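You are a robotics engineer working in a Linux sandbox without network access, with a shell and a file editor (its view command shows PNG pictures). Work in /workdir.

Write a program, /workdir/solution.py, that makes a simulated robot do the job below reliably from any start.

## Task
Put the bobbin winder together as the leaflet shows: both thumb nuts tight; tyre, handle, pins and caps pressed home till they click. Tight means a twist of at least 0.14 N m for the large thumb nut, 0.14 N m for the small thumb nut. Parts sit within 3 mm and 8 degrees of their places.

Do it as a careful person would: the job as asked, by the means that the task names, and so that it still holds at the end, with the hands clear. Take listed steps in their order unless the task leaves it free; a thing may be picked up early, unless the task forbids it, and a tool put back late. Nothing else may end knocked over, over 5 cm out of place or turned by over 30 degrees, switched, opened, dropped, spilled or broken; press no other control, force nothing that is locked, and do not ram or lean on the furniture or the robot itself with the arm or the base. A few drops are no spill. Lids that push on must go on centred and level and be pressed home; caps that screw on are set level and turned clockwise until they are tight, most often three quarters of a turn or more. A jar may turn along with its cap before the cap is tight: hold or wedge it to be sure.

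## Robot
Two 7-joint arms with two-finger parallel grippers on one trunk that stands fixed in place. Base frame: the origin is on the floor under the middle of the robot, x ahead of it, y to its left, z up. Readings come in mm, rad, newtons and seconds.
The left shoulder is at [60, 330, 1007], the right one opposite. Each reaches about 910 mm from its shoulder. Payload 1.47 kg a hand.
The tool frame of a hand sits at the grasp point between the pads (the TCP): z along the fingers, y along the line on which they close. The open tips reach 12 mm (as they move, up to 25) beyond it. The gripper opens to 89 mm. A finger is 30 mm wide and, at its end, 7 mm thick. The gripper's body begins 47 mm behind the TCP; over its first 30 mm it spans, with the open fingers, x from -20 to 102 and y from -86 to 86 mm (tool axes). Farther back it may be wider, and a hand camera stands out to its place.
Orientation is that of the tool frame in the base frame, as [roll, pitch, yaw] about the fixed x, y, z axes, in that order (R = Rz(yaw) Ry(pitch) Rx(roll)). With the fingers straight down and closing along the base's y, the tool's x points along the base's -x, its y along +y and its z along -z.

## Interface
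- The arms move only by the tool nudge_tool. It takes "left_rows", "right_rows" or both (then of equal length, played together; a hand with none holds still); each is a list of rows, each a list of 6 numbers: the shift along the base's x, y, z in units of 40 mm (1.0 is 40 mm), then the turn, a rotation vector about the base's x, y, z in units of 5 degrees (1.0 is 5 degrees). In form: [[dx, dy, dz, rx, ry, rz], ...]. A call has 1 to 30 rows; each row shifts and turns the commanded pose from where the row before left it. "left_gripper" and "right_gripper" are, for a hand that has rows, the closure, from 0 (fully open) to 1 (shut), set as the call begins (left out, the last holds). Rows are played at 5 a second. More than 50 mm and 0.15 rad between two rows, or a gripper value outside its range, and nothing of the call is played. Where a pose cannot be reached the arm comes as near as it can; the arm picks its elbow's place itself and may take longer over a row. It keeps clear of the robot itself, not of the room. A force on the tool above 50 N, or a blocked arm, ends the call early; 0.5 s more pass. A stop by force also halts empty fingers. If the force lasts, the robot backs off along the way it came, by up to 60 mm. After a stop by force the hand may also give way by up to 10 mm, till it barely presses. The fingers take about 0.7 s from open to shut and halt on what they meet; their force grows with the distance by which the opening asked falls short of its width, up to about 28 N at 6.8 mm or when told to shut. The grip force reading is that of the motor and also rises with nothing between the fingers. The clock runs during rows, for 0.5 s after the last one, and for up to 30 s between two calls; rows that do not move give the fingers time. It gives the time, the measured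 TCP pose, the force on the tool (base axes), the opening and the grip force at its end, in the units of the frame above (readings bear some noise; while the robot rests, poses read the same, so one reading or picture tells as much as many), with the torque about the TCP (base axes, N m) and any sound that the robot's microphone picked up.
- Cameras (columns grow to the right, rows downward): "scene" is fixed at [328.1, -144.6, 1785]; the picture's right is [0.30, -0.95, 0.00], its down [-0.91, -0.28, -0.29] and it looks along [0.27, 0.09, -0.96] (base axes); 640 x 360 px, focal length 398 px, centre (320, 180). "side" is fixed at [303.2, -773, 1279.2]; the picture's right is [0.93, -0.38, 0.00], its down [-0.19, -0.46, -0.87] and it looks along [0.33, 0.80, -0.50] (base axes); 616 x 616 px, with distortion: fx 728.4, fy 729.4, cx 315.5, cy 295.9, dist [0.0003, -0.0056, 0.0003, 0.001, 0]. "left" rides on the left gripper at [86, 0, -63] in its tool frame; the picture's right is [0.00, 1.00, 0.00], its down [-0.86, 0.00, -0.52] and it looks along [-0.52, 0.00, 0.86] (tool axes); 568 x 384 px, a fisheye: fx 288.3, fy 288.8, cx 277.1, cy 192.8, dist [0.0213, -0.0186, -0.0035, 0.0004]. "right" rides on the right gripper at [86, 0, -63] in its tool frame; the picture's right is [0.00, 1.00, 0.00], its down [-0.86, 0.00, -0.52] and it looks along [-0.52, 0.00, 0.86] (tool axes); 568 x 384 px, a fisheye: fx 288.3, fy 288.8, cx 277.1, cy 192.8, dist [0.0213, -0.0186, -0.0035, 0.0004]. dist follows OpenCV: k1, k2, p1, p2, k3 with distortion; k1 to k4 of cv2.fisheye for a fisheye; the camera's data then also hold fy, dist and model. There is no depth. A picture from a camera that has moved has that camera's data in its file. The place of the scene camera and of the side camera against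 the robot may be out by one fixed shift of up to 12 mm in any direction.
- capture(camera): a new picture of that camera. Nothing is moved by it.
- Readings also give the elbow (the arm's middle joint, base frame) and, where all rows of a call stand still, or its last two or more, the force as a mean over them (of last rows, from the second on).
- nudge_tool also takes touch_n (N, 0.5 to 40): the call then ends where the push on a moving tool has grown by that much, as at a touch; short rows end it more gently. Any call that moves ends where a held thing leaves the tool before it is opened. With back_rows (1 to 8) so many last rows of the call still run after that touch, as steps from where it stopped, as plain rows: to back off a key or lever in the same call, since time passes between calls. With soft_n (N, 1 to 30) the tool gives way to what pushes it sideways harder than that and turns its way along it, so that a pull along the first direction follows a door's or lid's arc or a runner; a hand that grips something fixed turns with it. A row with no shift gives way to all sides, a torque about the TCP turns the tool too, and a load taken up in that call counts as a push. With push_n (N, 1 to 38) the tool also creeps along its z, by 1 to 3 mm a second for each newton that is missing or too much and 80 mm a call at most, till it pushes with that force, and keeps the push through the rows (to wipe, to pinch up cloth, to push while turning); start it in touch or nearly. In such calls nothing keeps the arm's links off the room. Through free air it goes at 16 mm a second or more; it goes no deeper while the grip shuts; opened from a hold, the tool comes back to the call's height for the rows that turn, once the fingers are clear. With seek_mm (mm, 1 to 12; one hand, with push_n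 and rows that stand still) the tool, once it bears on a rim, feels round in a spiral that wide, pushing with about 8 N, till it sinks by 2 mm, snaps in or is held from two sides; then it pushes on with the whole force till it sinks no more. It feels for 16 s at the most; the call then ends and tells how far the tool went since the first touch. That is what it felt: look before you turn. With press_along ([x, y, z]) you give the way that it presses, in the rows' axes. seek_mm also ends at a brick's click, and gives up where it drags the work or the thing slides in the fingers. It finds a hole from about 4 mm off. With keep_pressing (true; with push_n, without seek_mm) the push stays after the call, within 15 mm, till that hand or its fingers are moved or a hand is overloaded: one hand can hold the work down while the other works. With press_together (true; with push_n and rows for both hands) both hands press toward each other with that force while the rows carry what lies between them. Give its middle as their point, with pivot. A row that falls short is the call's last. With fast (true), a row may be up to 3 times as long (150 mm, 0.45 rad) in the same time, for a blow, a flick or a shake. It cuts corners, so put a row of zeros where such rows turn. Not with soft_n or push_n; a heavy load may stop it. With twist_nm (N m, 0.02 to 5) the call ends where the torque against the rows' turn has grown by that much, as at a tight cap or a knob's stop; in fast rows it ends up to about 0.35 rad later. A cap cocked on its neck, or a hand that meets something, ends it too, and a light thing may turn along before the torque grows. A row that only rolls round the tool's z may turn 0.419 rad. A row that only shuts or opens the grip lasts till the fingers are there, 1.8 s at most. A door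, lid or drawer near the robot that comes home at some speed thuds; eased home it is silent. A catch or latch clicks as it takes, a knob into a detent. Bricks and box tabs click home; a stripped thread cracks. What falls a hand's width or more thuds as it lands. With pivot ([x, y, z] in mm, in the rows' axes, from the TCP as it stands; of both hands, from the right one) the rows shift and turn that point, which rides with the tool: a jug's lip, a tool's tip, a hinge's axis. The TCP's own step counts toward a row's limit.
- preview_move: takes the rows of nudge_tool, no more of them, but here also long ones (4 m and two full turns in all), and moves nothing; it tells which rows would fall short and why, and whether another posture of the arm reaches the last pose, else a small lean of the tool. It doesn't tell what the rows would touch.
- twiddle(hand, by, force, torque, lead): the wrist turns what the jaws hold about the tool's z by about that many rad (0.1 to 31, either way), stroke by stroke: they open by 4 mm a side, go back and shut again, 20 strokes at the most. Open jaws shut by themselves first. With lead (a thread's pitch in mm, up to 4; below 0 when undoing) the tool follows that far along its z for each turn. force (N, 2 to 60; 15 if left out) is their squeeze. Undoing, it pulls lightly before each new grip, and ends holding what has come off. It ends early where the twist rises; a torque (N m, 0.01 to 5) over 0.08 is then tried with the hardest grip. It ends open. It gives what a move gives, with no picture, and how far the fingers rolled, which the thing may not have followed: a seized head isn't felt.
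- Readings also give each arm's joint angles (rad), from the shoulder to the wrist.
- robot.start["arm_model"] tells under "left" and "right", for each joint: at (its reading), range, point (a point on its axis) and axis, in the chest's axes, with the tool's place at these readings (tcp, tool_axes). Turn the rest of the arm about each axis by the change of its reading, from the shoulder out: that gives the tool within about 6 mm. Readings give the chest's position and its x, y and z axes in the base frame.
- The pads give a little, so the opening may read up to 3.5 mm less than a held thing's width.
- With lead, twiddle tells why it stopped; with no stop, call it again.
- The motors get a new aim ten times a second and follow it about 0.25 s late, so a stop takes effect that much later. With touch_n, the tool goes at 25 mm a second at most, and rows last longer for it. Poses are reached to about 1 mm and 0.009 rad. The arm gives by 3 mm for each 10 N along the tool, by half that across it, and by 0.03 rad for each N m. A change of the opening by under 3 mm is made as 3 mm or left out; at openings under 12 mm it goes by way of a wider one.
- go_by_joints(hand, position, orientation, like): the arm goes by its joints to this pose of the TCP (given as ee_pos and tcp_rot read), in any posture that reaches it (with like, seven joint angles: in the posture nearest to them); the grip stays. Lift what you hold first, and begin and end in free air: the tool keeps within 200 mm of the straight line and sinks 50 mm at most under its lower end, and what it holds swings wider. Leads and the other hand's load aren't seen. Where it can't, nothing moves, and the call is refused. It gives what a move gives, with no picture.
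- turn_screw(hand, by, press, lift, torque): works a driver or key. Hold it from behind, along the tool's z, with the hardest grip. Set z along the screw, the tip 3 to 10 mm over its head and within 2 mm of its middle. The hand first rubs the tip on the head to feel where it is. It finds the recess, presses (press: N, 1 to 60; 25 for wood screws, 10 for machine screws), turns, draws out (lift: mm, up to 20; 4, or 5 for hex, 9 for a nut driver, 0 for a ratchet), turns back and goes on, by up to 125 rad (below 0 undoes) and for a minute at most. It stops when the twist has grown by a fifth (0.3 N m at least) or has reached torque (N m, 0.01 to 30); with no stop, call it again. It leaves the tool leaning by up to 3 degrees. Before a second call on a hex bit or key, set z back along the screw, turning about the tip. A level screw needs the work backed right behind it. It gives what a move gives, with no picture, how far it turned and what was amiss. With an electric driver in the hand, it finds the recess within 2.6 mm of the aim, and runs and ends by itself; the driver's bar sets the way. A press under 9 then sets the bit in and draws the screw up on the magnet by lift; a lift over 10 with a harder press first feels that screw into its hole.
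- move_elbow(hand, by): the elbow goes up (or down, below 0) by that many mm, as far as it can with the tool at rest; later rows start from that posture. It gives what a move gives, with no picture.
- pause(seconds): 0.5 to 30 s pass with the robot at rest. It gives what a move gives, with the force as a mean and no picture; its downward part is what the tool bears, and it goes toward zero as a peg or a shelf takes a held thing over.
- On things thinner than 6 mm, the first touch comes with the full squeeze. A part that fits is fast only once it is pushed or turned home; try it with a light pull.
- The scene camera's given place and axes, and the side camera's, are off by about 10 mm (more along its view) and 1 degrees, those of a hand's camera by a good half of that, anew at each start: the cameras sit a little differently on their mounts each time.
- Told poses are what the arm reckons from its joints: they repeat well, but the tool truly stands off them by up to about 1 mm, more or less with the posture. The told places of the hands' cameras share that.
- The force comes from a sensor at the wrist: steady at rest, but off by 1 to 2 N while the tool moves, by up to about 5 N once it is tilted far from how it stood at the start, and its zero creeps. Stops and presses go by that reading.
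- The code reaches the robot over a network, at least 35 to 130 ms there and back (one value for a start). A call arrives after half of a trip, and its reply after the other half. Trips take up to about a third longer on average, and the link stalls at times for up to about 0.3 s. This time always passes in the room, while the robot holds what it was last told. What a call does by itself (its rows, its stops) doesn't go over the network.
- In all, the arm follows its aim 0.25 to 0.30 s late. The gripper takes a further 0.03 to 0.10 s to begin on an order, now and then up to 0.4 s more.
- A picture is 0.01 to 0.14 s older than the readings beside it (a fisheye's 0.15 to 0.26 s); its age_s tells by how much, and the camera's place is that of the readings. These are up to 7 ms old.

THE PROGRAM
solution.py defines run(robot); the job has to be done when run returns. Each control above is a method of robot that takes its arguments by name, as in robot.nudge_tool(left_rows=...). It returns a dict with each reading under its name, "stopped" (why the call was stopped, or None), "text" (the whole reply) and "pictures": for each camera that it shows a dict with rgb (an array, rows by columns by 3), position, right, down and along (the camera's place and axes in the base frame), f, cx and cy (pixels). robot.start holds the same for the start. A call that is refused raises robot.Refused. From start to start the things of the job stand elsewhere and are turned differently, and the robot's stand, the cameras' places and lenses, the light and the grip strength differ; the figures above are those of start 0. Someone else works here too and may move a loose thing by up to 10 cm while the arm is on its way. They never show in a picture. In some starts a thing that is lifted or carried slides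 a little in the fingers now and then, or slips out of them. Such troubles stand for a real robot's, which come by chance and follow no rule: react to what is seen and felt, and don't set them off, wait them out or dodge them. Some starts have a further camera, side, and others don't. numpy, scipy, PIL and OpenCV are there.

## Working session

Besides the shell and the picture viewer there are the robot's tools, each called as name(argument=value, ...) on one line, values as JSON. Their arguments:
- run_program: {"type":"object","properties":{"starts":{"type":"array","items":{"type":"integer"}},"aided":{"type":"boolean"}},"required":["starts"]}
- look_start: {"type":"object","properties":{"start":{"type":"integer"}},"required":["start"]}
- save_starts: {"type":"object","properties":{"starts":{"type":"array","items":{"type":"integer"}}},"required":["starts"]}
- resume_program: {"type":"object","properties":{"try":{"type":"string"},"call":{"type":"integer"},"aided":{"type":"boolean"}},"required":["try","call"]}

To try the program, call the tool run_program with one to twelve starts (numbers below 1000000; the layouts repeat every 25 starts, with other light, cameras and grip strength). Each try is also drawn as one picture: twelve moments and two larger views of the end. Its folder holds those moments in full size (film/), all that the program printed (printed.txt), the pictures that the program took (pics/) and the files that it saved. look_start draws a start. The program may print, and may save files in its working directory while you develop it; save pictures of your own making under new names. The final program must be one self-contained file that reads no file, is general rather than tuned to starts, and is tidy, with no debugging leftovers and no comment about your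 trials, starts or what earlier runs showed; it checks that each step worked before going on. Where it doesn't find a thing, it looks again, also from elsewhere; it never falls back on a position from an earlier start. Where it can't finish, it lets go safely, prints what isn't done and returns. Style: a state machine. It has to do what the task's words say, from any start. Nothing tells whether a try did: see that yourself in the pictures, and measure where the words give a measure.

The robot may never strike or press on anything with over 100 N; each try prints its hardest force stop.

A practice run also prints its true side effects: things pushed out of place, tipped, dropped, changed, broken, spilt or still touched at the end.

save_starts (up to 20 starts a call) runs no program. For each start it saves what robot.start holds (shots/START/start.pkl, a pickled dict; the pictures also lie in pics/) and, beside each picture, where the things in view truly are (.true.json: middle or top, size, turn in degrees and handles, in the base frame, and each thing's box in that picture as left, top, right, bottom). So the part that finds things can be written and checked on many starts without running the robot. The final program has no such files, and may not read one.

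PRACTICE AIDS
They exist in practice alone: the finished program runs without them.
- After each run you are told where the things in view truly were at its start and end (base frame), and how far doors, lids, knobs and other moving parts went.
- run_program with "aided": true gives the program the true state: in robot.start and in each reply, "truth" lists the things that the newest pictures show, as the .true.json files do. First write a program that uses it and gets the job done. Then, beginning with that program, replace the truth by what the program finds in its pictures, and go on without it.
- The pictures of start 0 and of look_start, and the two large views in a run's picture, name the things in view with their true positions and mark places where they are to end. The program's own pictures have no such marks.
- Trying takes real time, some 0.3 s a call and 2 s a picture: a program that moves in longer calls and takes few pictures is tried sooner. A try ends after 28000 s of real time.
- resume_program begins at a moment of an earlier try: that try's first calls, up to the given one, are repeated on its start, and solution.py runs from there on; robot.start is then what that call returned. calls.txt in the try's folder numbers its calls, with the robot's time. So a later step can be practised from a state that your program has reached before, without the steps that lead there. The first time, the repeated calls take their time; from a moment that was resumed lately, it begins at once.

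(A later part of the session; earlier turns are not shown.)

View /tmp/scenes0.png

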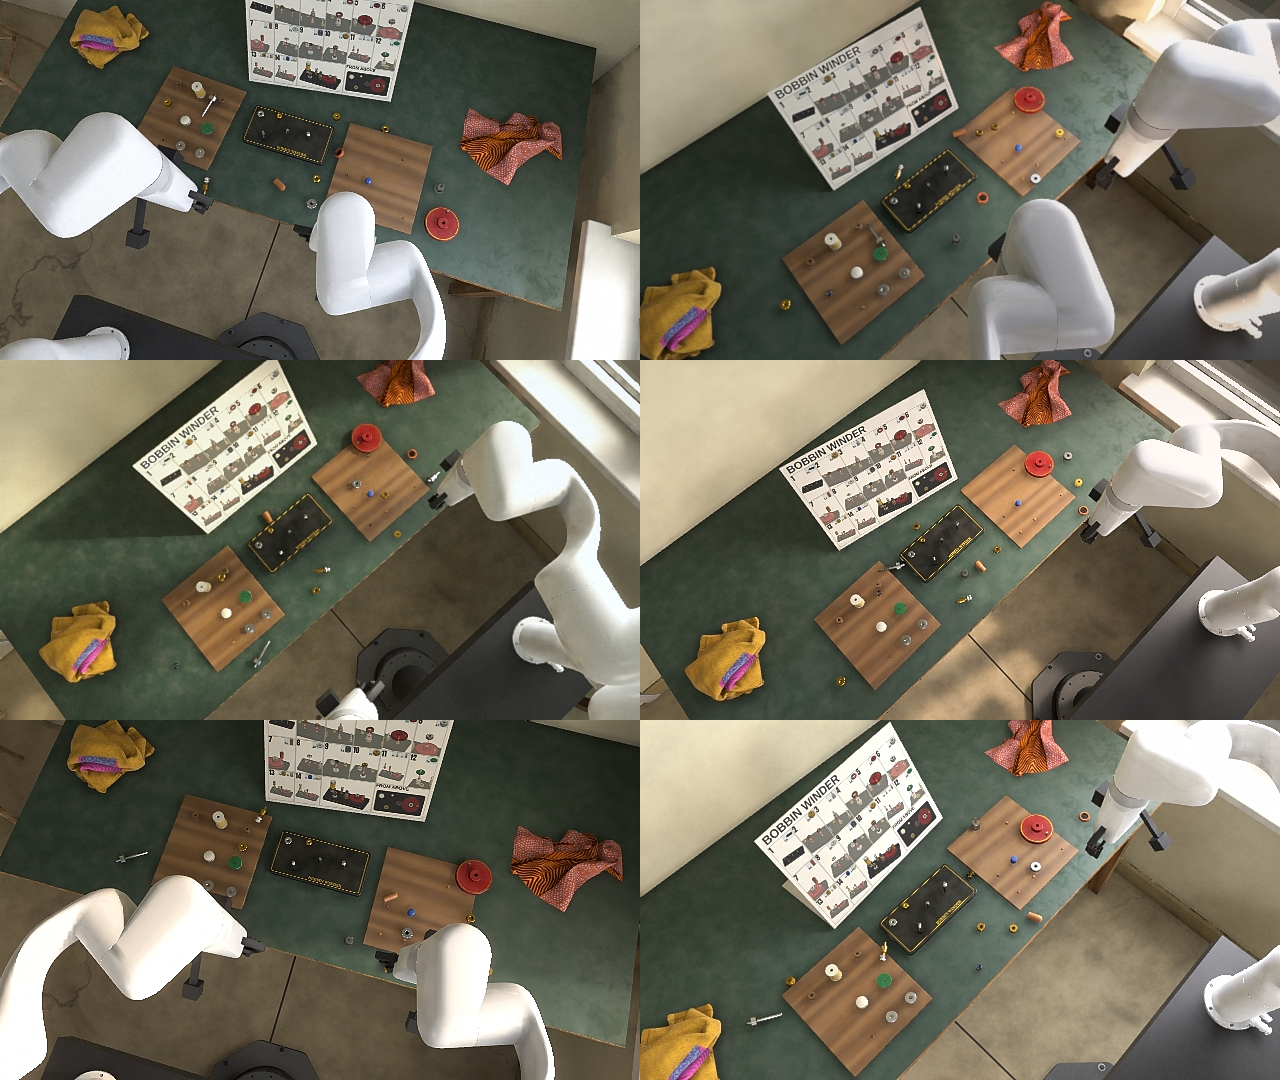

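View /tmp/scenes1.png

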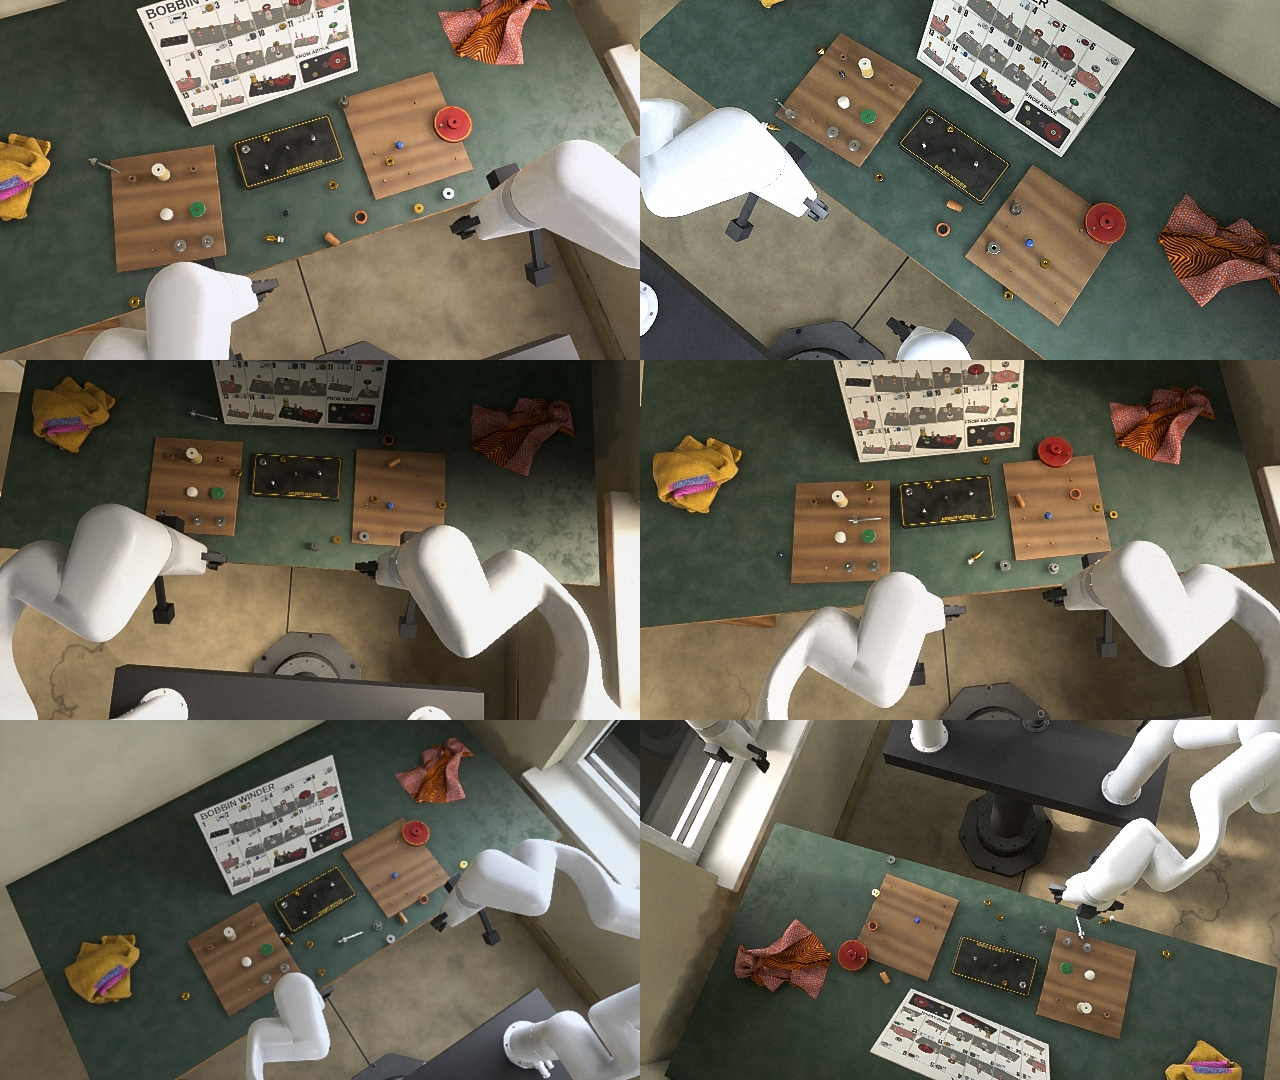

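View /tmp/leaf.png

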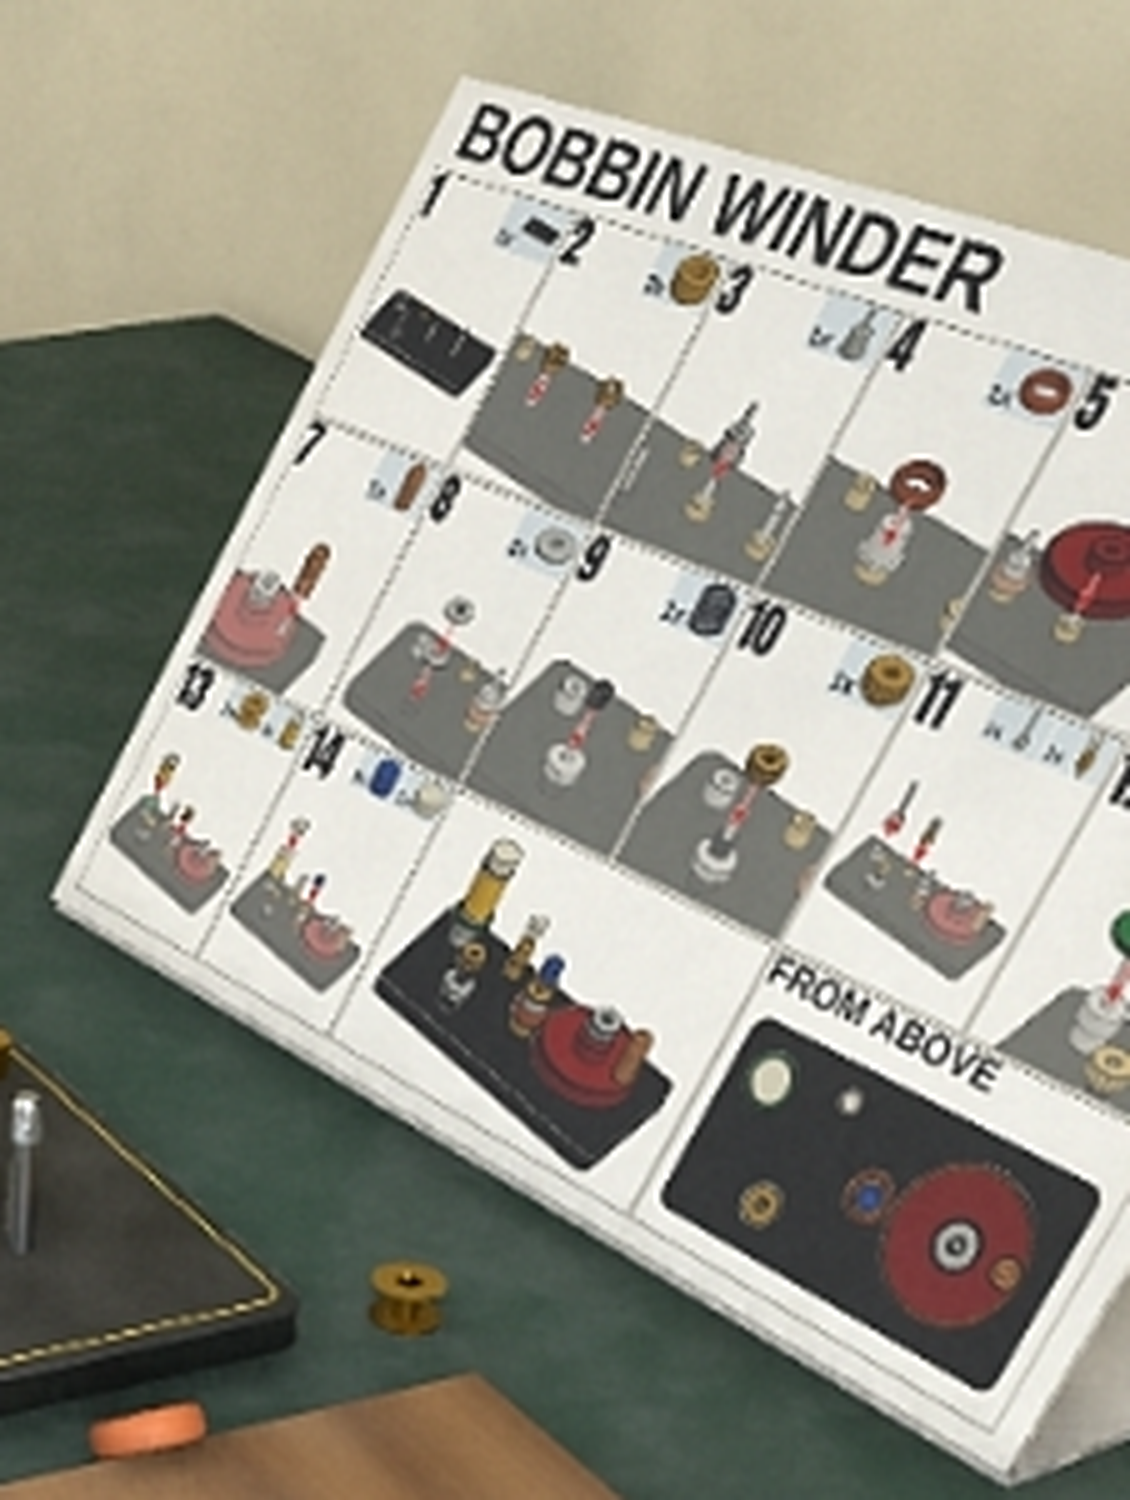

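```bash
mkdir -p /workdir/dev; cd /workdir; cat > dev/base0.py <<'E'
import numpy as np, pickle, time, os
from scipy.spatial.transform import Rotation as Rot
def RM(rpy): return Rot.from_euler('xyz', rpy).as_matrix()
def Rz(d): return Rot.from_euler('z', d, degrees=True).as_matrix()
def Ry(d): return Rot.from_euler('y', d, degrees=True).as_matrix()
def Rx(d): return Rot.from_euler('x', d, degrees=True).as_matrix()
DOWN=np.diag([-1.,1,-1])
class Arm:
    def __init__(s, robot, h):
        s.r=robot; s.h=h; s.upd(robot.start); s.cp=s.p.copy(); s.cR=s.R.copy()
    def upd(s,o):
        s.o=o; s.p=np.array(o[s.h+'_ee_pos'],float); s.R=RM(o[s.h+'_tcp_rot'])
    def go(s,p,R=None,step=45,rstep=8,**kw):
        R=s.cR if R is None else R
        d=np.array(p,float)-s.cp; w=Rot.from_matrix(R@s.cR.T).as_rotvec(degrees=True)
        n=max(1,int(np.ceil(max(np.linalg.norm(d)/step,np.linalg.norm(w)/rstep))))
        row=list(d/n/40)+list(w/n/5)
        while n>0:
            k=min(n,30); n-=k
            t=time.time()
            o=s.r.nudge_tool(**{s.h+'_rows':[row]*k},**kw); s.upd(o)
            if o['stopped']: print('STOP',o['stopped']); break
        s.cp=np.array(p,float); s.cR=R
        print('go',s.h,np.round(p,1),'->',s.p,'roterr',np.round(Rot.from_matrix(s.R@R.T).as_rotvec(degrees=True),2),'clock',o['clock'],'real',round(time.time()-t,2),list(o.get('pictures',{}).keys()))
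        return o
E
cat dev/base0.py > solution.py; cat >> solution.py <<'E'
def run(robot):
    print(os.getcwd(), os.listdir('.'), os.path.exists('/workdir/dev/base0.py'))
    print([a for a in dir(robot) if not a.startswith('_')])
    print(robot.start.get('truth'))
    L=Arm(robot,'left'); R=Arm(robot,'right')
    L.go([500,400,1050])
    o=R.go([600,-135,1000])
    print(o['text']); print(o.keys())
    def cap(a):
        t=time.time()
        o=robot.capture(camera=a.h); print('cap',time.time()-t,o['clock'] if 'clock' in o else None, o['text'][:300]); return o
    cap(R)
    # leaflet
    for y in (0,100,200):
        for (x,z,t) in ((850,900,-25),(870,980,-25)):
            R.go([x,y,z],Ry(t)@DOWN); o=cap(R)
    print(o.keys(), o['text'])
    R.go([700,100,950],DOWN)
    for yaw in (0,45,90):
        R.go([730,100,850],Rz(yaw)@DOWN); o=cap(R)
    print(o.get('truth'))
E
```

```text
(no output)
```

run_program(starts=[0], aided=true)

```text
start 0: the program ran to its end; ended at 20 s after 22 calls; force stops 0; side effects: none; picture: runs/002_start0/film.png
truly, at the start (base frame, mm): brass spacer middle [837.0, -165.0, 745.0], turned 104.0 degrees; brass spacer middle [639.0, -25.0, 745.0], turned 78.0 degrees; bobbin spindle middle [713.0, -350.0, 761.0], turned -34.0 degrees; brass bobbin middle [832.0, -23.0, 746.0], turned -97.0 degrees; drive wheel middle [619.0, -377.0, 753.0], turned -7.0 degrees; tension disc middle [607.0, 302.0, 758.0], turned -94.0 degrees; tension disc middle [611.0, 362.0, 758.0], turned -94.0 degrees; tension spring middle [532.0, 410.0, 746.0], turned -57.0 degrees; felt pad middle [683.0, 312.0, 758.0], turned -94.0 degrees; cotton spool middle [782.0, 376.0, 769.0], turned -94.0 degrees; rubber tyre middle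 [728.0, -62.0, 751.0], turned 151.0 degrees; bobbin cap middle [672.0, -160.0, 755.0], turned -90.0 degrees; large thumb nut middle [566.0, -35.0, 747.0], turned -174.0 degrees; crank handle middle [590.0, 64.0, 749.0], turned 62.0 degrees; small thumb nut middle [723.0, 452.0, 754.0], turned -116.0 degrees; spool pin middle [751.0, 336.0, 756.0], turned 168.0 degrees
truly, at the end (base frame, mm): brass spacer middle [838.0, -165.0, 745.0], turned 104.0 degrees; brass spacer middle [639.0, -25.0, 745.0], turned 78.0 degrees; bobbin spindle middle [713.0, -350.0, 761.0], turned -34.0 degrees; brass bobbin middle [832.0, -23.0, 746.0], turned -97.0 degrees; drive wheel middle [619.0, -377.0, 753.0], turned -7.0 degrees; tension disc middle [607.0, 302.0, 758.0], turned -94.0 degrees; tension disc middle [611.0, 362.0, 758.0], turned -94.0 degrees; tension spring middle [532.0, 410.0, 746.0], turned -57.0 degrees; felt pad middle [683.0, 312.0, 758.0], turned -94.0 degrees; cotton spool middle [782.0, 376.0, 769.0], turned -94.0 degrees; rubber tyre middle [729.0, -61.0, 751.0], turned 151.0 degrees; bobbin cap middle [673.0, -159.0, 755.0], turned -90.0 degrees; large thumb nut middle [566.0, -35.0, 747.0], turned -174.0 degrees; crank handle middle [590.0, 64.0, 749.0], turned 62.0 degrees; small thumb nut middle [723.0, 452.0, 754.0], turned -116.0 degrees; spool pin middle [751.0, 336.0, 756.0], turned 168.0 degrees
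5 765.6] roterr [-4.31  4.61 -0.11] clock 18.6 real 1.81 []
cap 0.660576343536377 None taken
go right [730 100 850] -> [626.7 -91.2 765.7] roterr [ -5.77   2.61 -37.48] clock 19.9 real 1.11 []
cap 0.6586394309997559 None taken
[{'name': 'brass spacer', 'centre': [838.0, -165.0, 745.0], 'size': [20.0, 19.0, 10.0], 'yaw': 104.0, 'tilt': 0, 'foot_top_z': [740.0, 750.0]}, {'name': 'brass spacer', 'centre': [639.0, -25.0, 745.0], 'size': [20.0, 19.0, 10.0], 'yaw': 78.0, 'tilt': 0, 'foot_top_z': [740.0, 750.0]}, {'name': 'bobbin spindle', 'centre': [713.0, -350.0, 761.0], 'size': [26.0, 25.0, 43.0], 'yaw': -34.0, 'tilt': 0, 'foot_top_z': [740.0, 783.0]}, {'name': 'brass bobbin', 'centre': [832.0, -23.0, 746.0], 'size': [20.0, 19.0, 12.0], 'yaw': -97.0, 'tilt': 0, 'foot_top_z': [740.0, 752.0]}, {'name': 'drive wheel', 'centre': [619.0, -377.0, 753.0], 'size': [90.0, 90.0, 26.0], 'yaw': -7.0, 'tilt': 0, 'foot_top_z': [740.0, 766.0]}, {'name': 'tension disc', 'centre': [607.0, 302.0, 758.0], 'size': [26.0, 25.0, 5.0], 'yaw': -94.0, 'tilt': 0, 'foot_top_z': [756.0, 761.0]}, {'name': 'tension disc', 'centre': [611.0, 362.0, 758.0], 'size': [26.0, 25.0, 5.0], 'yaw': -94.0, 'tilt': 0, 'foot_top_z': [756.0, 761.0]}, {'name': 'tension spring', 'centre': [532.0, 410.0, 746.0], 'size': [14.0, 13.0, 12.0], 'yaw': -57.0, 'tilt': 0, 'foot_top_z': [740.0, 752.0]}, {'name': 'felt pad', 'centre': [683.0, 312.0, 758.0], 'size': [34.0, 32.0, 4.0], 'yaw': -94.0, 'tilt': 0, 'foot_top_z': [756.0, 760.0]}, {'name': 'cotton spool', 'centre': [782.0, 376.0, 769.0], 'size': [28.0, 27.0, 43.0], 'yaw': -94.0, 'tilt': 0, 'foot_top_z': [748.0, 791.0]}, {'name': 'rubber tyre', 'centre': [729.0, -61.0, 751.0], 'size': [30.0, 29.0, 9.0], 'yaw': 151.0, 'tilt': 34, 'foot_top_z': [736.0, 766.0]}, {'name': 'bobbin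 cap', 'centre': [673.0, -159.0, 755.0], 'size': [16.0, 16.0, 15.0], 'yaw': -90.0, 'tilt': 0, 'foot_top_z': [748.0, 763.0]}, {'name': 'large thumb nut', 'centre': [566.0, -35.0, 747.0], 'size': [26.0, 25.0, 14.0], 'yaw': -174.0, 'tilt': 0, 'foot_top_z': [740.0, 754.0]}, {'name': 'crank handle', 'centre': [590.0, 64.0, 749.0], 'size': [18.0, 18.0, 36.0], 'yaw': 62.0, 'tilt': 88, 'foot_top_z': [739.0, 758.0]}, {'name': 'small thumb nut', 'centre': [723.0, 452.0, 754.0], 'size': [22.0, 21.0, 13.0], 'yaw': -116.0, 'tilt': 0, 'foot_top_z': [748.0, 761.0]}, {'name': 'spool pin', 'centre': [751.0, 336.0, 756.0], 'size': [22.0, 22.0, 79.0], 'yaw': 168.0, 'tilt': 98, 'foot_top_z': [740.0, 773.0]}]
```

```bash
cd /workdir; ls runs/002_start0 runs/002_start0/*/; cut -c1-700 runs/002_start0/printed.txt; cut -c1-200 runs/002_start0/calls.txt
```

```text
runs/002_start0:
calls.txt
film
film.png
pics
printed.txt
solution.py

runs/002_start0/film/:
00_0s.png
01_0s.png
02_6s.png
03_6s.png
04_6s.png
05_11s.png
06_11s.png
07_16s.png
08_16s.png
09_16s.png
10_20s.png
11_20s.png

runs/002_start0/pics/:
000_left.json
000_left.png
000_right.json
000_right.png
000_scene.json
000_scene.png
000_side.json
000_side.png
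003_right.json
003_right.png
006_right.json
006_right.png
008_right.json
008_right.png
010_right.json
010_right.png
012_right.json
012_right.png
015_right.json
015_right.png
017_right.json
017_right.png
021_right.json
021_right.png
023_right.json
023_right.png
025_right.json
025_right.png
/workdir/runs/002_start0 ['.link', 'solution.py', 'printed.txt', 'pics'] True
['Refused', 'start']
[{'name': 'brass spacer', 'centre': [837.0, -165.0, 745.0], 'size': [20.0, 19.0, 10.0], 'yaw': 104.0, 'tilt': 0, 'foot_top_z': [740.0, 750.0]}, {'name': 'brass spacer', 'centre': [639.0, -25.0, 745.0], 'size': [20.0, 19.0, 10.0], 'yaw': 78.0, 'tilt': 0, 'foot_top_z': [740.0, 750.0]}, {'name': 'bobbin spindle', 'centre': [713.0, -350.0, 761.0], 'size': [26.0, 25.0, 43.0], 'yaw': -34.0, 'tilt': 0, 'foot_top_z': [740.0, 783.0]}, {'name': 'brass bobbin', 'centre': [832.0, -23.0, 746.0], 'size': [20.0, 19.0, 12.0], 'yaw': -97.0, 'tilt': 0, 'foot_top_z': [740.0, 752.0]}, {'name': 'drive wheel', 'centre': [619.0, -377.0, 753.0], 'size': [90.0, 90.0, 26.0], 'yaw': -7.0, 'tilt': 0, 'foot_top_z': [740
go left [ 500  400 1050] -> [ 499.7  398.6 1050. ] roterr [-0.07  0.11  0.  ] clock 2.5 real 1.63 []
go right [ 600 -135 1000] -> [ 601.  -135.4 1000.4] roterr [-0.    0.11  0.  ] clock 3.9 real 0.9 []
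clock: 3.9
left_ee_pos: [499.9, 398.6, 1050.0]
left_tcp_rot: [-3.14, 0.0, 3.14]
left_wrist_force: [-0.1, 0.3, 0.2]
left_torque: [-0.04, -0.01, 0.0]
left_gripper_width: 88.8
left_grip_force: 0.0
left_joint angles: [1.133, -0.318, -1.126, 1.92, -0.29, 1.37, -3.058]
left_elbow: [73.0, 412.9, 1292.0]
right_ee_pos: [601.0, -135.4, 1000.4]
right_tcp_rot: [-3.141, -0.002, -3.141]
right_wrist_force: [0.2, 0.2, 0.6]
right_torque: [-0.02, 0.01, -0.01]
right_gripper_width: 88.8
right_grip_force: 0.1
right_joint angles: [0.735, 0.382, -0.489, 1.494, 0.183, 1.312, -2.913]
right_elbow: [189.1, -246.0, 1261.9]
right joints allow a turn about the tool's z of: [6.283, -0.175]
chest position: [-0.1, 0.1, 1007.0]
chest axes: [[1.0, 0.0, 0.0], [0.0, 1.0, -0.0001], [0.0, 0.0001, 1.0]]
dict_keys(['stopped', 'text', 'clock', 'left_ee_pos', 'left_tcp_rot', 'left_wrist_force', 'left_torque', 'left_gripper_width', 'left_grip_force', 'left_joint angles', 'left_elbow', 'right_ee_pos', 'right_tcp_rot', 'right_wrist_force', 'right_torque', 'right_gripper_width', 'right_grip_force', 'right_joint angles', 'right_elbow', "right joints allow a turn about the tool's z of", 'chest position', 'chest axes', 'truth', 'pictures'])
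cap 0.718529224395752 None taken
go right [850   0 900] -> [781.5 -36.9 926.7] roterr [0.02 6.78 0.1 ] clock 5.8 real 1.4 []
cap 0.7816958427429199 None taken
go right [870   0 980] -> [781.5 -38.6 929. ] roterr [ 0.02  6.78 -0.01] clock 6.8 real 0.61 []
cap 0.5665693283081055 None taken
go right [850 100 900] -> [772.9  -5.7 902.3] roterr [ 0.09  6.49 -0.06] clock 8.3 real 1.07 []
cap 0.5967557430267334 None taken
go right [870 100 980] -> [772.4  -6.2 907.1] roterr [ 0.2   6.49 -0.01] clock 9.2 real 0.62 []
cap 0.5824165344238281 None taken
go right [850 200 900] -> [767.1   9.7 893.9] roterr [ 0.2   6.38 -0.01] clock 11.0 real 1.25 []
cap 0.6896698474884033 None taken
go right [870 200 980] -> [766.3   9.9 895.5] roterr [0.19 6.26 0.05] clock 12.8 real 1.1 []
cap 0.6635110378265381 None taken
dict_keys(['stopped', 'text', 'taken', 'truth', 'pictures']) taken
go right [700 100 950] -> [596.3 -89.6 865.3] roterr [0.48 6.02 0.29] clock 14.7 real 1.25 []
go right [730 100 850] -> [626.9 -90.7 764.9] roterr [0.31 6.42 0.07] clock 16.0 real 0.87 []
cap 0.7667875289916992 None taken
go right [730 100 850] -> [627.  -89.5 765.6] roterr [-4.31  4.61 -0.11] clock 18.6 real 1.81 []
cap 0.660576343536377 None taken
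go right [730 100 850] -> [626.7 -91.2 765.7] roterr [ -5.77   2.61 -37.48] clock 19.9 real 1.11 []
cap 0.6586394309997559 None taken
[{'name': 'brass spacer', 'centre': [838.0, -165.0, 745.0], 'size': [20.0, 19.0, 10.0], 'yaw': 104.0, 'tilt': 0, 'foot_top_z': [740.0, 750.0]}, {'name': 'brass spacer', 'centre': [639.0, -25.0, 745.0], 'size': [20.0, 19.0, 10.0], 'yaw': 78.0, 'tilt': 0, 'foot_top_z': [740.0, 750.0]}, {'name': 'bobbin spindle', 'centre': [713.0, -350.0, 761.0], 'size': [26.0, 25.0, 43.0], 'yaw': -34.0, 'tilt': 0, 'foot_top_z': [740.0, 783.0]}, {'name': 'brass bobbin', 'centre': [832.0, -23.0, 746.0], 'size': [20.0, 19.0, 12.0], 'yaw': -97.0, 'tilt': 0, 'foot_top_z': [740.0, 752.0]}, {'name': 'drive wheel', 'centre': [619.0, -377.0, 753.0], 'size': [90.0, 90.0, 26.0], 'yaw': -7.0, 'tilt': 0, 'foot_top_z': [740
1 2.5 s nudge_tool
2 3.9 s nudge_tool
3 4.0 s capture
4 5.8 s nudge_tool
5 5.9 s capture
6 6.8 s nudge_tool
7 6.8 s capture
8 8.3 s nudge_tool
9 8.3 s capture
10 9.2 s nudge_tool
11 9.2 s capture
12 11.0 s nudge_tool
13 11.0 s capture
14 12.8 s nudge_tool
15 12.8 s capture
16 14.7 s nudge_tool
17 16.0 s nudge_tool
18 16.1 s capture
19 18.6 s nudge_tool
20 18.7 s capture
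21 19.9 s nudge_tool
22 19.9 s capture
```

View /workdir/runs/002_start0/film.png

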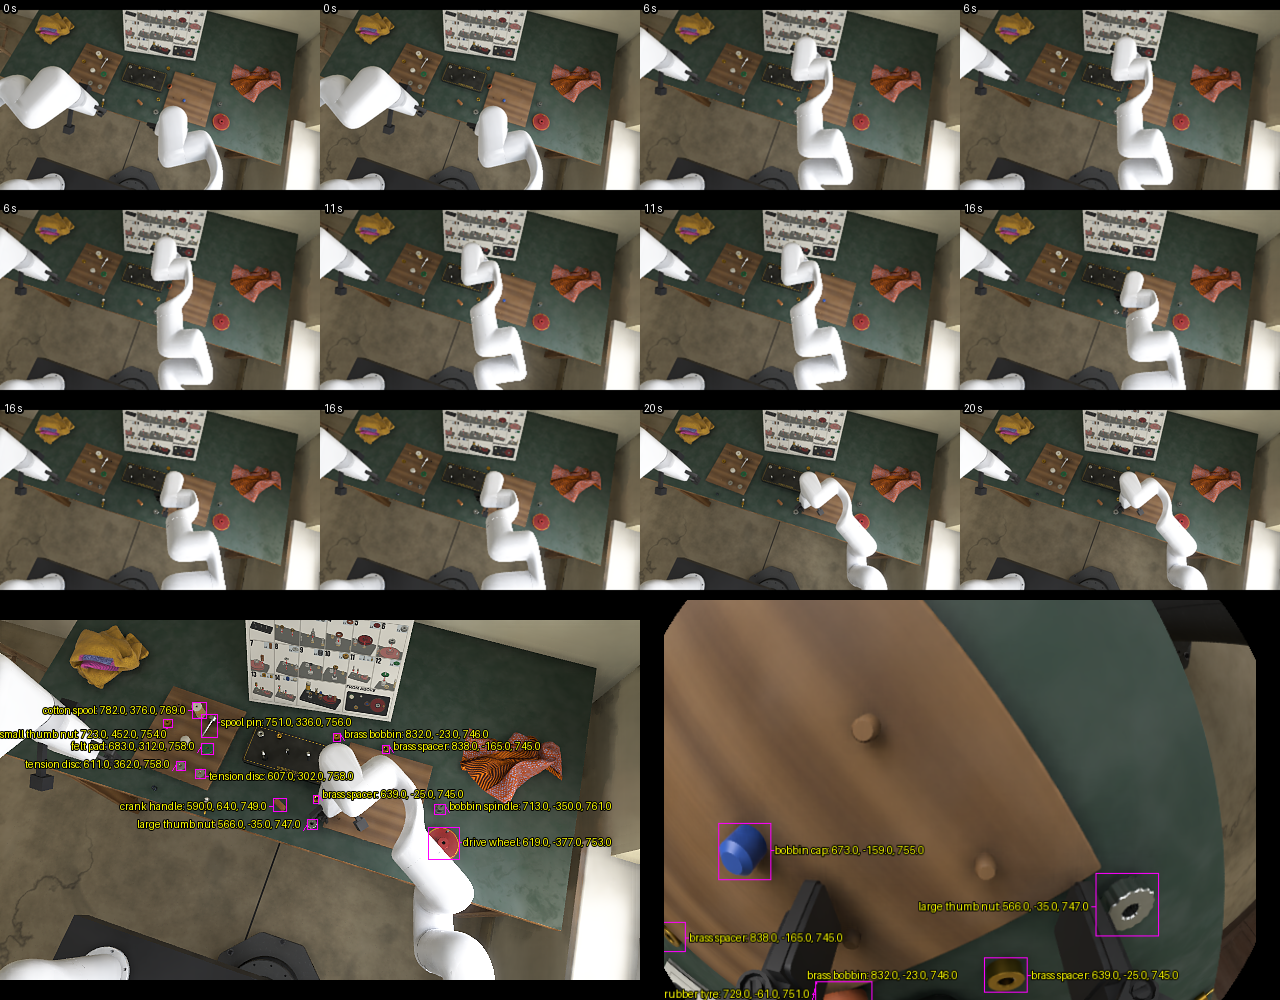

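```bash
cd /workdir; cat > dev/kin0.py <<'E'
import numpy as np, pickle, cv2
from scipy.spatial.transform import Rotation as Rot
from scipy.optimize import least_squares
class Kin:
    def __init__(s, start, h):
        m=start['arm_model'][h]
        s.at=np.array(m['at']); s.rng=np.array(m['range']); s.pt=np.array(m['point'])+np.array(start['chest position']); s.ax=np.array(m['axis'])
        s.ax/=np.linalg.norm(s.ax,axis=1)[:,None]
        s.tcp=np.array(m['tcp'])+np.array(start['chest position']); s.R0=np.array(m['tool_axes']).T
    def fk(s,q):
        R=np.eye(3); t=np.zeros(3); pts=[]; axs=[]
        for i in range(7):
            pts.append(R@s.pt[i]+t); axs.append(R@s.ax[i])
            Ri=cv2.Rodrigues(s.ax[i]*(q[i]-s.at[i]))[0]
            t=R@(s.pt[i]-Ri@s.pt[i])+t; R=R@Ri
        return R@s.tcp+t, R@s.R0, np.array(pts), np.array(axs)
E
python3 - <<'E'
import sys; sys.path.insert(0,'dev')
from kin0 import *
np.set_printoptions(precision=2,suppress=True)
s=pickle.load(open('shots/0/start.pkl','rb'))
for h in ('left','right'):
    k=Kin(s,h); p,R,pts,axs=k.fk(np.zeros(7)); print(h,p,R,pts,axs,sep='\n')
k=Kin(s,'right'); print(k.fk([0.735, 0.382, -0.489, 1.494, 0.183, 1.312, -2.913])[:2])
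for i in range(12):
    s=pickle.load(open(f'shots/{i}/start.pkl','rb'))
    print(i,s['chest position'],s['left_ee_pos'],s['left_tcp_rot'],s['right_ee_pos'],s['right_tcp_rot'],s['left_joint angles'][6],s['right_joint angles'][6],s['arm_model']['left']['point'][0], list(s['pictures']))
    for c in ('left','right','scene'):
        p=s['pictures'][c]; print('     ',c,p['rgb'].shape,p['f'],p['cx'],p['cy'],p.get('dist'),p['position'])
E
python3 - <<'E'
from PIL import Image
W=Image.new('RGB',(568*2,384*2))
for i,n in enumerate(['006','010','015','021']): W.paste(Image.open(f'/workdir/runs/002_start0/pics/{n}_right.png').rotate(180),((i%2)*568,(i//2)*384))
W.save('/tmp/a.png')
E
```

```text
left
[ -41.05  329.98 1889.33]
[[-1.  0.  0.]
 [-0. -1.  0.]
 [-0.  0.  1.]]
[[  59.9   330.   1007.  ]
 [  59.9   330.   1007.  ]
 [  59.94  329.97 1300.  ]
 [ 112.39  329.96 1300.05]
 [  34.99  330.   1642.58]
 [  34.99  330.   1642.58]
 [ -41.02  329.99 1739.53]]
[[ 0.  0. -1.]
 [ 0.  1.  0.]
 [-0.  0. -1.]
 [-0.  1. -0.]
 [-0. -0. -1.]
 [-0.  1. -0.]
 [-0. -0. -1.]]
right
[ -41.01 -330.06 1889.28]
[[-1.  0.  0.]
 [-0. -1.  0.]
 [ 0.  0.  1.]]
[[  59.9  -330.   1007.  ]
 [  59.9  -330.   1007.  ]
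 [  59.92 -330.   1300.04]
 [ 112.42 -329.97 1299.96]
 [  34.92 -330.06 1642.46]
 [  34.92 -330.06 1642.46]
 [ -41.02 -330.   1739.48]]
[[ 0.  0.  1.]
 [ 0.  1.  0.]
 [ 0.  0.  1.]
 [ 0.  1.  0.]
 [ 0. -0.  1.]
 [ 0.  1.  0.]
 [ 0.  0.  1.]]
(array([ 601.27, -135.53, 1000.34]), array([[-1., -0., -0.],
       [-0.,  1.,  0.],
       [ 0.,  0., -1.]]))
0 [-0.1, -0.0, 1007.0] [429.8, 170.8, 1073.9] [3.142, 0.0, 3.14] [442.4, -135.2, 1005.9] [-3.141, 0.0, -3.141] -2.677 -2.606 [60.0, 330.0, 0.0] ['scene', 'right', 'left', 'side']
      left (384, 568, 3) 288.3 277.1 192.8 [ 0.02 -0.02 -0.    0.  ] [ 342.6  169.9 1137.5]
      right (384, 568, 3) 288.3 277.1 192.8 [ 0.02 -0.02 -0.    0.  ] [ 357.  -136.  1068.6]
      scene (360, 640, 3) 397.8 320.0 180.0 None [ 328.1 -144.6 1785. ]
1 [-0.0, 0.1, 1007.1] [383.3, 79.6, 1081.8] [3.142, 0.0, 3.142] [410.9, -212.9, 1088.0] [-3.14, 0.002, -3.14] -2.477 -2.436 [60.0, 330.0, 0.0] ['scene', 'right', 'left', 'side']
      left (384, 568, 3) 288.3 277.1 192.8 [ 0.02 -0.02 -0.    0.  ] [ 296.3   79.  1145.2]
      right (384, 568, 3) 288.3 277.1 192.8 [ 0.02 -0.02 -0.    0.  ] [ 325.5 -213.6 1150.4]
      scene (360, 640, 3) 430.4 320.0 180.0 None [ 329.   244.8 1785.4]
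2 [-0.0, 0.1, 1006.9] [363.7, 142.6, 1089.1] [3.142, -0.004, 3.142] [530.9, -338.0, 989.1] [3.142, 0.0, 3.141] -2.419 2.716 [60.0, 330.0, 0.0] ['scene', 'right', 'left', 'side']
      left (384, 568, 3) 288.3 277.1 192.8 [ 0.02 -0.02 -0.    0.  ] [ 277.1  141.8 1152.8]
      right (384, 568, 3) 288.3 277.1 192.8 [ 0.02 -0.02 -0.    0.  ] [ 445.4 -338.5 1052. ]
      scene (360, 640, 3) 376.0 320.0 180.0 None [ 547.    43.2 1844. ]
3 [0.1, -0.0, 1006.9] [348.3, 607.7, 1009.7] [-3.142, 0.0, 3.141] [440.9, -139.7, 1034.4] [-3.142, -0.002, 3.142] 2.389 -2.478 [60.0, 330.0, 0.0] ['scene', 'right', 'left', 'side']
      left (384, 568, 3) 288.3 277.1 192.8 [ 0.02 -0.02 -0.    0.  ] [ 261.2  607.1 1073.2]
      right (384, 568, 3) 288.3 277.1 192.8 [ 0.02 -0.02 -0.    0.  ] [ 355.6 -140.  1097.2]
      scene (360, 640, 3) 410.1 320.0 180.0 None [ 408.3  309.  1886.6]
4 [0.1, -0.1, 1007.3] [454.4, 86.8, 1047.0] [3.141, 0.0, 3.142] [498.7, -261.0, 1008.7] [-3.141, 0.0, -3.138] -2.592 -2.815 [60.0, 330.0, 0.0] ['scene', 'right', 'left', 'side']
      left (384, 568, 3) 288.3 277.1 192.8 [ 0.02 -0.02 -0.    0.  ] [ 367.3   86.1 1110.5]
      right (384, 568, 3) 288.3 277.1 192.8 [ 0.02 -0.02 -0.    0.  ] [ 413.4 -261.9 1071.5]
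      scene (360, 640, 3) 452.8 320.0 180.0 None [ 379.1 -119.7 1835.8]
5 [0.0, 0.2, 1007.1] [373.6, 578.1, 1075.8] [-3.14, -0.002, -3.14] [488.7, -301.3, 1026.7] [3.142, 0.0, -3.14] 2.435 -2.819 [60.0, 330.0, 0.0] ['scene', 'right', 'left', 'side']
      left (384, 568, 3) 288.3 277.1 192.8 [ 0.02 -0.02 -0.    0.  ] [ 286.3  577.2 1139.3]
      right (384, 568, 3) 288.3 277.1 192.8 [ 0.02 -0.02 -0.    0.  ] [ 403.3 -302.  1089.4]
      scene (360, 640, 3) 494.5 320.0 180.0 None [ 345.3  295.9 1890.8]
6 [0.1, 0.1, 1007.2] [433.6, 162.4, 1059.2] [-3.142, 0.002, 3.141] [425.6, -263.1, 1090.3] [-3.141, 0.0, -3.14] -2.667 -2.36 [60.0, 330.0, 0.0] ['scene', 'right', 'left', 'side']
      left (384, 568, 3) 288.3 277.1 192.8 [ 0.02 -0.02 -0.    0.  ] [ 346.2  161.8 1122.7]
      right (384, 568, 3) 288.3 277.1 192.8 [ 0.02 -0.02 -0.    0.  ] [ 340.4 -263.7 1153.1]
      scene (360, 640, 3) 494.5 320.0 180.0 None [ 389.    34.5 1844.1]
7 [0.0, 0.2, 1007.1] [450.7, 104.8, 996.7] [-3.141, 0.0, -3.141] [392.3, -245.7, 1047.7] [-3.14, 0.002, 3.14] -2.621 -2.419 [60.0, 330.0, 0.0] ['scene', 'right', 'left', 'side']
      left (384, 568, 3) 288.3 277.1 192.8 [ 0.02 -0.02 -0.    0.  ] [ 363.8  104.  1060.3]
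      right (384, 568, 3) 288.3 277.1 192.8 [ 0.02 -0.02 -0.    0.  ] [ 306.9 -246.2 1110.6]
      scene (360, 640, 3) 494.5 320.0 180.0 None [ 439.3 -242.6 1828.8]
8 [0.1, 0.1, 1007.0] [420.9, 193.6, 1078.7] [3.142, 0.0, -3.14] [423.2, -186.9, 1059.3] [3.141, 0.002, -3.141] -2.702 -2.426 [60.0, 330.0, 0.0] ['scene', 'right', 'left', 'side']
      left (384, 568, 3) 288.3 277.1 192.8 [ 0.02 -0.02 -0.    0.  ] [ 334.1  192.8 1142. ]
      right (384, 568, 3) 288.3 277.1 192.8 [ 0.02 -0.02 -0.    0.  ] [ 337.8 -187.4 1121.8]
      scene (360, 640, 3) 404.1 320.0 180.0 None [ 369.2  -56.3 1793.5]
9 [-0.2, -0.1, 1006.8] [432.7, 166.2, 1027.4] [3.141, 0.003, -3.14] [442.0, -136.6, 1014.2] [-3.142, 0.0, -3.141] -2.536 -2.588 [60.0, 330.0, 0.0] ['scene', 'right', 'left', 'side']
      left (384, 568, 3) 288.3 277.1 192.8 [ 0.02 -0.02 -0.    0.  ] [ 345.4  165.2 1090.7]
      right (384, 568, 3) 288.3 277.1 192.8 [ 0.02 -0.02 -0.    0.  ] [ 356.5 -136.9 1076.9]
      scene (360, 640, 3) 441.7 320.0 180.0 None [ 385.    94.2 1808. ]
10 [0.0, 0.0, 1006.9] [432.7, 164.9, 1029.5] [3.14, 0.0, -3.141] [425.3, -253.0, 1088.1] [-3.14, 0.0, 3.141] -2.625 -2.421 [60.0, 330.0, 0.0] ['scene', 'right', 'left', 'side']
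      left (384, 568, 3) 288.3 277.1 192.8 [ 0.02 -0.02 -0.    0.  ] [ 345.4  164.1 1093. ]
      right (384, 568, 3) 288.3 277.1 192.8 [ 0.02 -0.02 -0.    0.  ] [ 339.6 -253.5 1150.9]
      scene (360, 640, 3) 494.5 320.0 180.0 None [ 273.8  201.7 2172.9]
11 [0.1, -0.3, 1007.0] [554.3, 229.3, 986.7] [-3.142, 0.0, -3.14] [449.8, -668.6, 1030.6] [-3.141, 0.0, -3.141] -2.505 2.4 [60.0, 330.0, 0.0] ['scene', 'right', 'left', 'side']
      left (384, 568, 3) 288.3 277.1 192.8 [ 0.02 -0.02 -0.    0.  ] [ 467.2  228.2 1050.3]
      right (384, 568, 3) 288.3 277.1 192.8 [ 0.02 -0.02 -0.    0.  ] [ 364.1 -669.  1093.1]
      scene (360, 640, 3) 403.5 320.0 180.0 None [ 855.8   28.5 1953.6]
```

View /tmp/a.png

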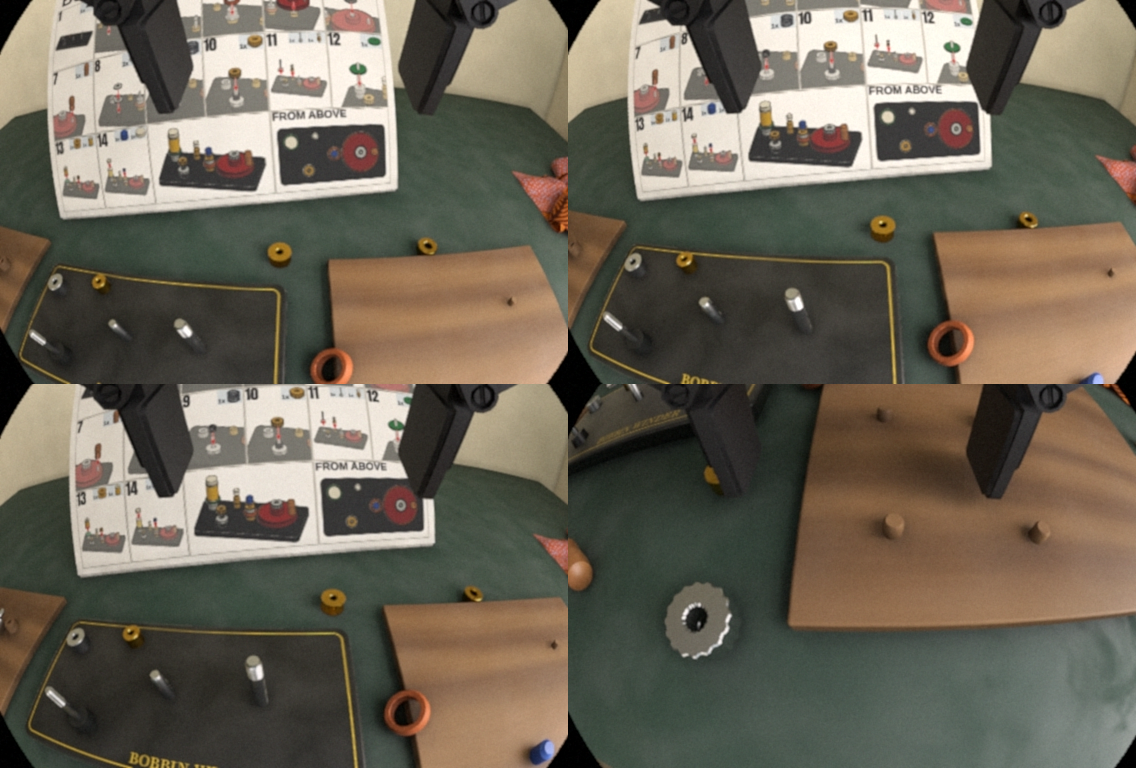

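```bash
cd /workdir; cat > dev/cam0.py <<'E'
import numpy as np, json, cv2
class Cam:
    def __init__(s,d):
        s.p=np.array(d['position'],float); s.R=np.array([d['right'],d['down'],d['along']],float).T
        u,_,v=np.linalg.svd(s.R); s.R=u@v
        s.f=np.array([d['f'],d.get('fy',d['f'])]); s.c=np.array([d['cx'],d['cy']]); s.k=np.array(d.get('dist',[0]*5),float); s.fish=d.get('model')=='fisheye'
    def proj(s,P):
        X=(np.asarray(P,float)-s.p)@s.R
        if s.fish:
            r=np.hypot(X[...,0],X[...,1])+1e-9; t=np.arctan2(r,X[...,2]); t2=t*t
            td=t*(1+t2*(s.k[0]+t2*(s.k[1]+t2*(s.k[2]+t2*s.k[3]))))
            return X[...,:2]*(td/r)[...,None]*s.f+s.c
        return X[...,:2]/X[...,2:]*s.f+s.c
    def ray(s,uv):
        x=(np.asarray(uv,float)-s.c)/s.f
        if s.fish:
            td=np.linalg.norm(x,axis=-1)+1e-9; t=td.copy()
            for _ in range(8):
                t2=t*t; t=td/(1+t2*(s.k[0]+t2*(s.k[1]+t2*(s.k[2]+t2*s.k[3]))))
            d=np.concatenate([x*(np.sin(t)/td)[...,None],np.cos(t)[...,None]],-1)
        else:
            d=np.concatenate([x,np.ones_like(x[...,:1])],-1); d/=np.linalg.norm(d,axis=-1,keepdims=True)
        return d@s.R.T
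    def onz(s,uv,z):
        d=s.ray(uv); return s.p+d*((z-s.p[2])/d[...,2:])
def load(path):
    c=Cam(json.load(open(path+'.json'))); c.bgr=cv2.imread(path+'.png'); return c
def ortho(c,x0,x1,y0,y1,z,res=1.0):
    xs=np.arange(x1,x0,-res); ys=np.arange(y1,y0,-res)
    P=np.stack(np.broadcast_arrays(xs[:,None],ys[None,:],z),-1)
    uv=c.proj(P).astype(np.float32)
    return cv2.remap(c.bgr,uv[...,0],uv[...,1],cv2.INTER_CUBIC)
E
python3 - <<'E'
import sys; sys.path.insert(0,'dev')
from cam0 import *
ims=[]
for i in range(12):
    c=load(f'shots/{i}/pics/000_scene'); o=ortho(c,400,1100,-700,700,745,2.2)
    for x in range(400,1101,100): cv2.line(o,(0,int((1100-x)/2.2)),(8,int((1100-x)/2.2)),(0,255,255),1)
    for sy in (330,-330): cv2.circle(o,(int((700-sy)/2.2),int((1100-60)/2.2)),int(720/2.2),(255,255,0),1)
    cv2.putText(o,str(i),(12,20),0,0.7,(0,0,255),2)
    ims.append(o)
cv2.imwrite('/tmp/a.png',np.vstack([np.hstack(ims[i:i+3]) for i in range(0,12,3)]))
c=load('shots/0/pics/000_scene'); print(c.onz([[249,82],[390,101]],740))
E
```

```text
[[ 855.11251672  239.38570573  740.        ]
 [ 918.42959774 -175.01897686  740.        ]]
```

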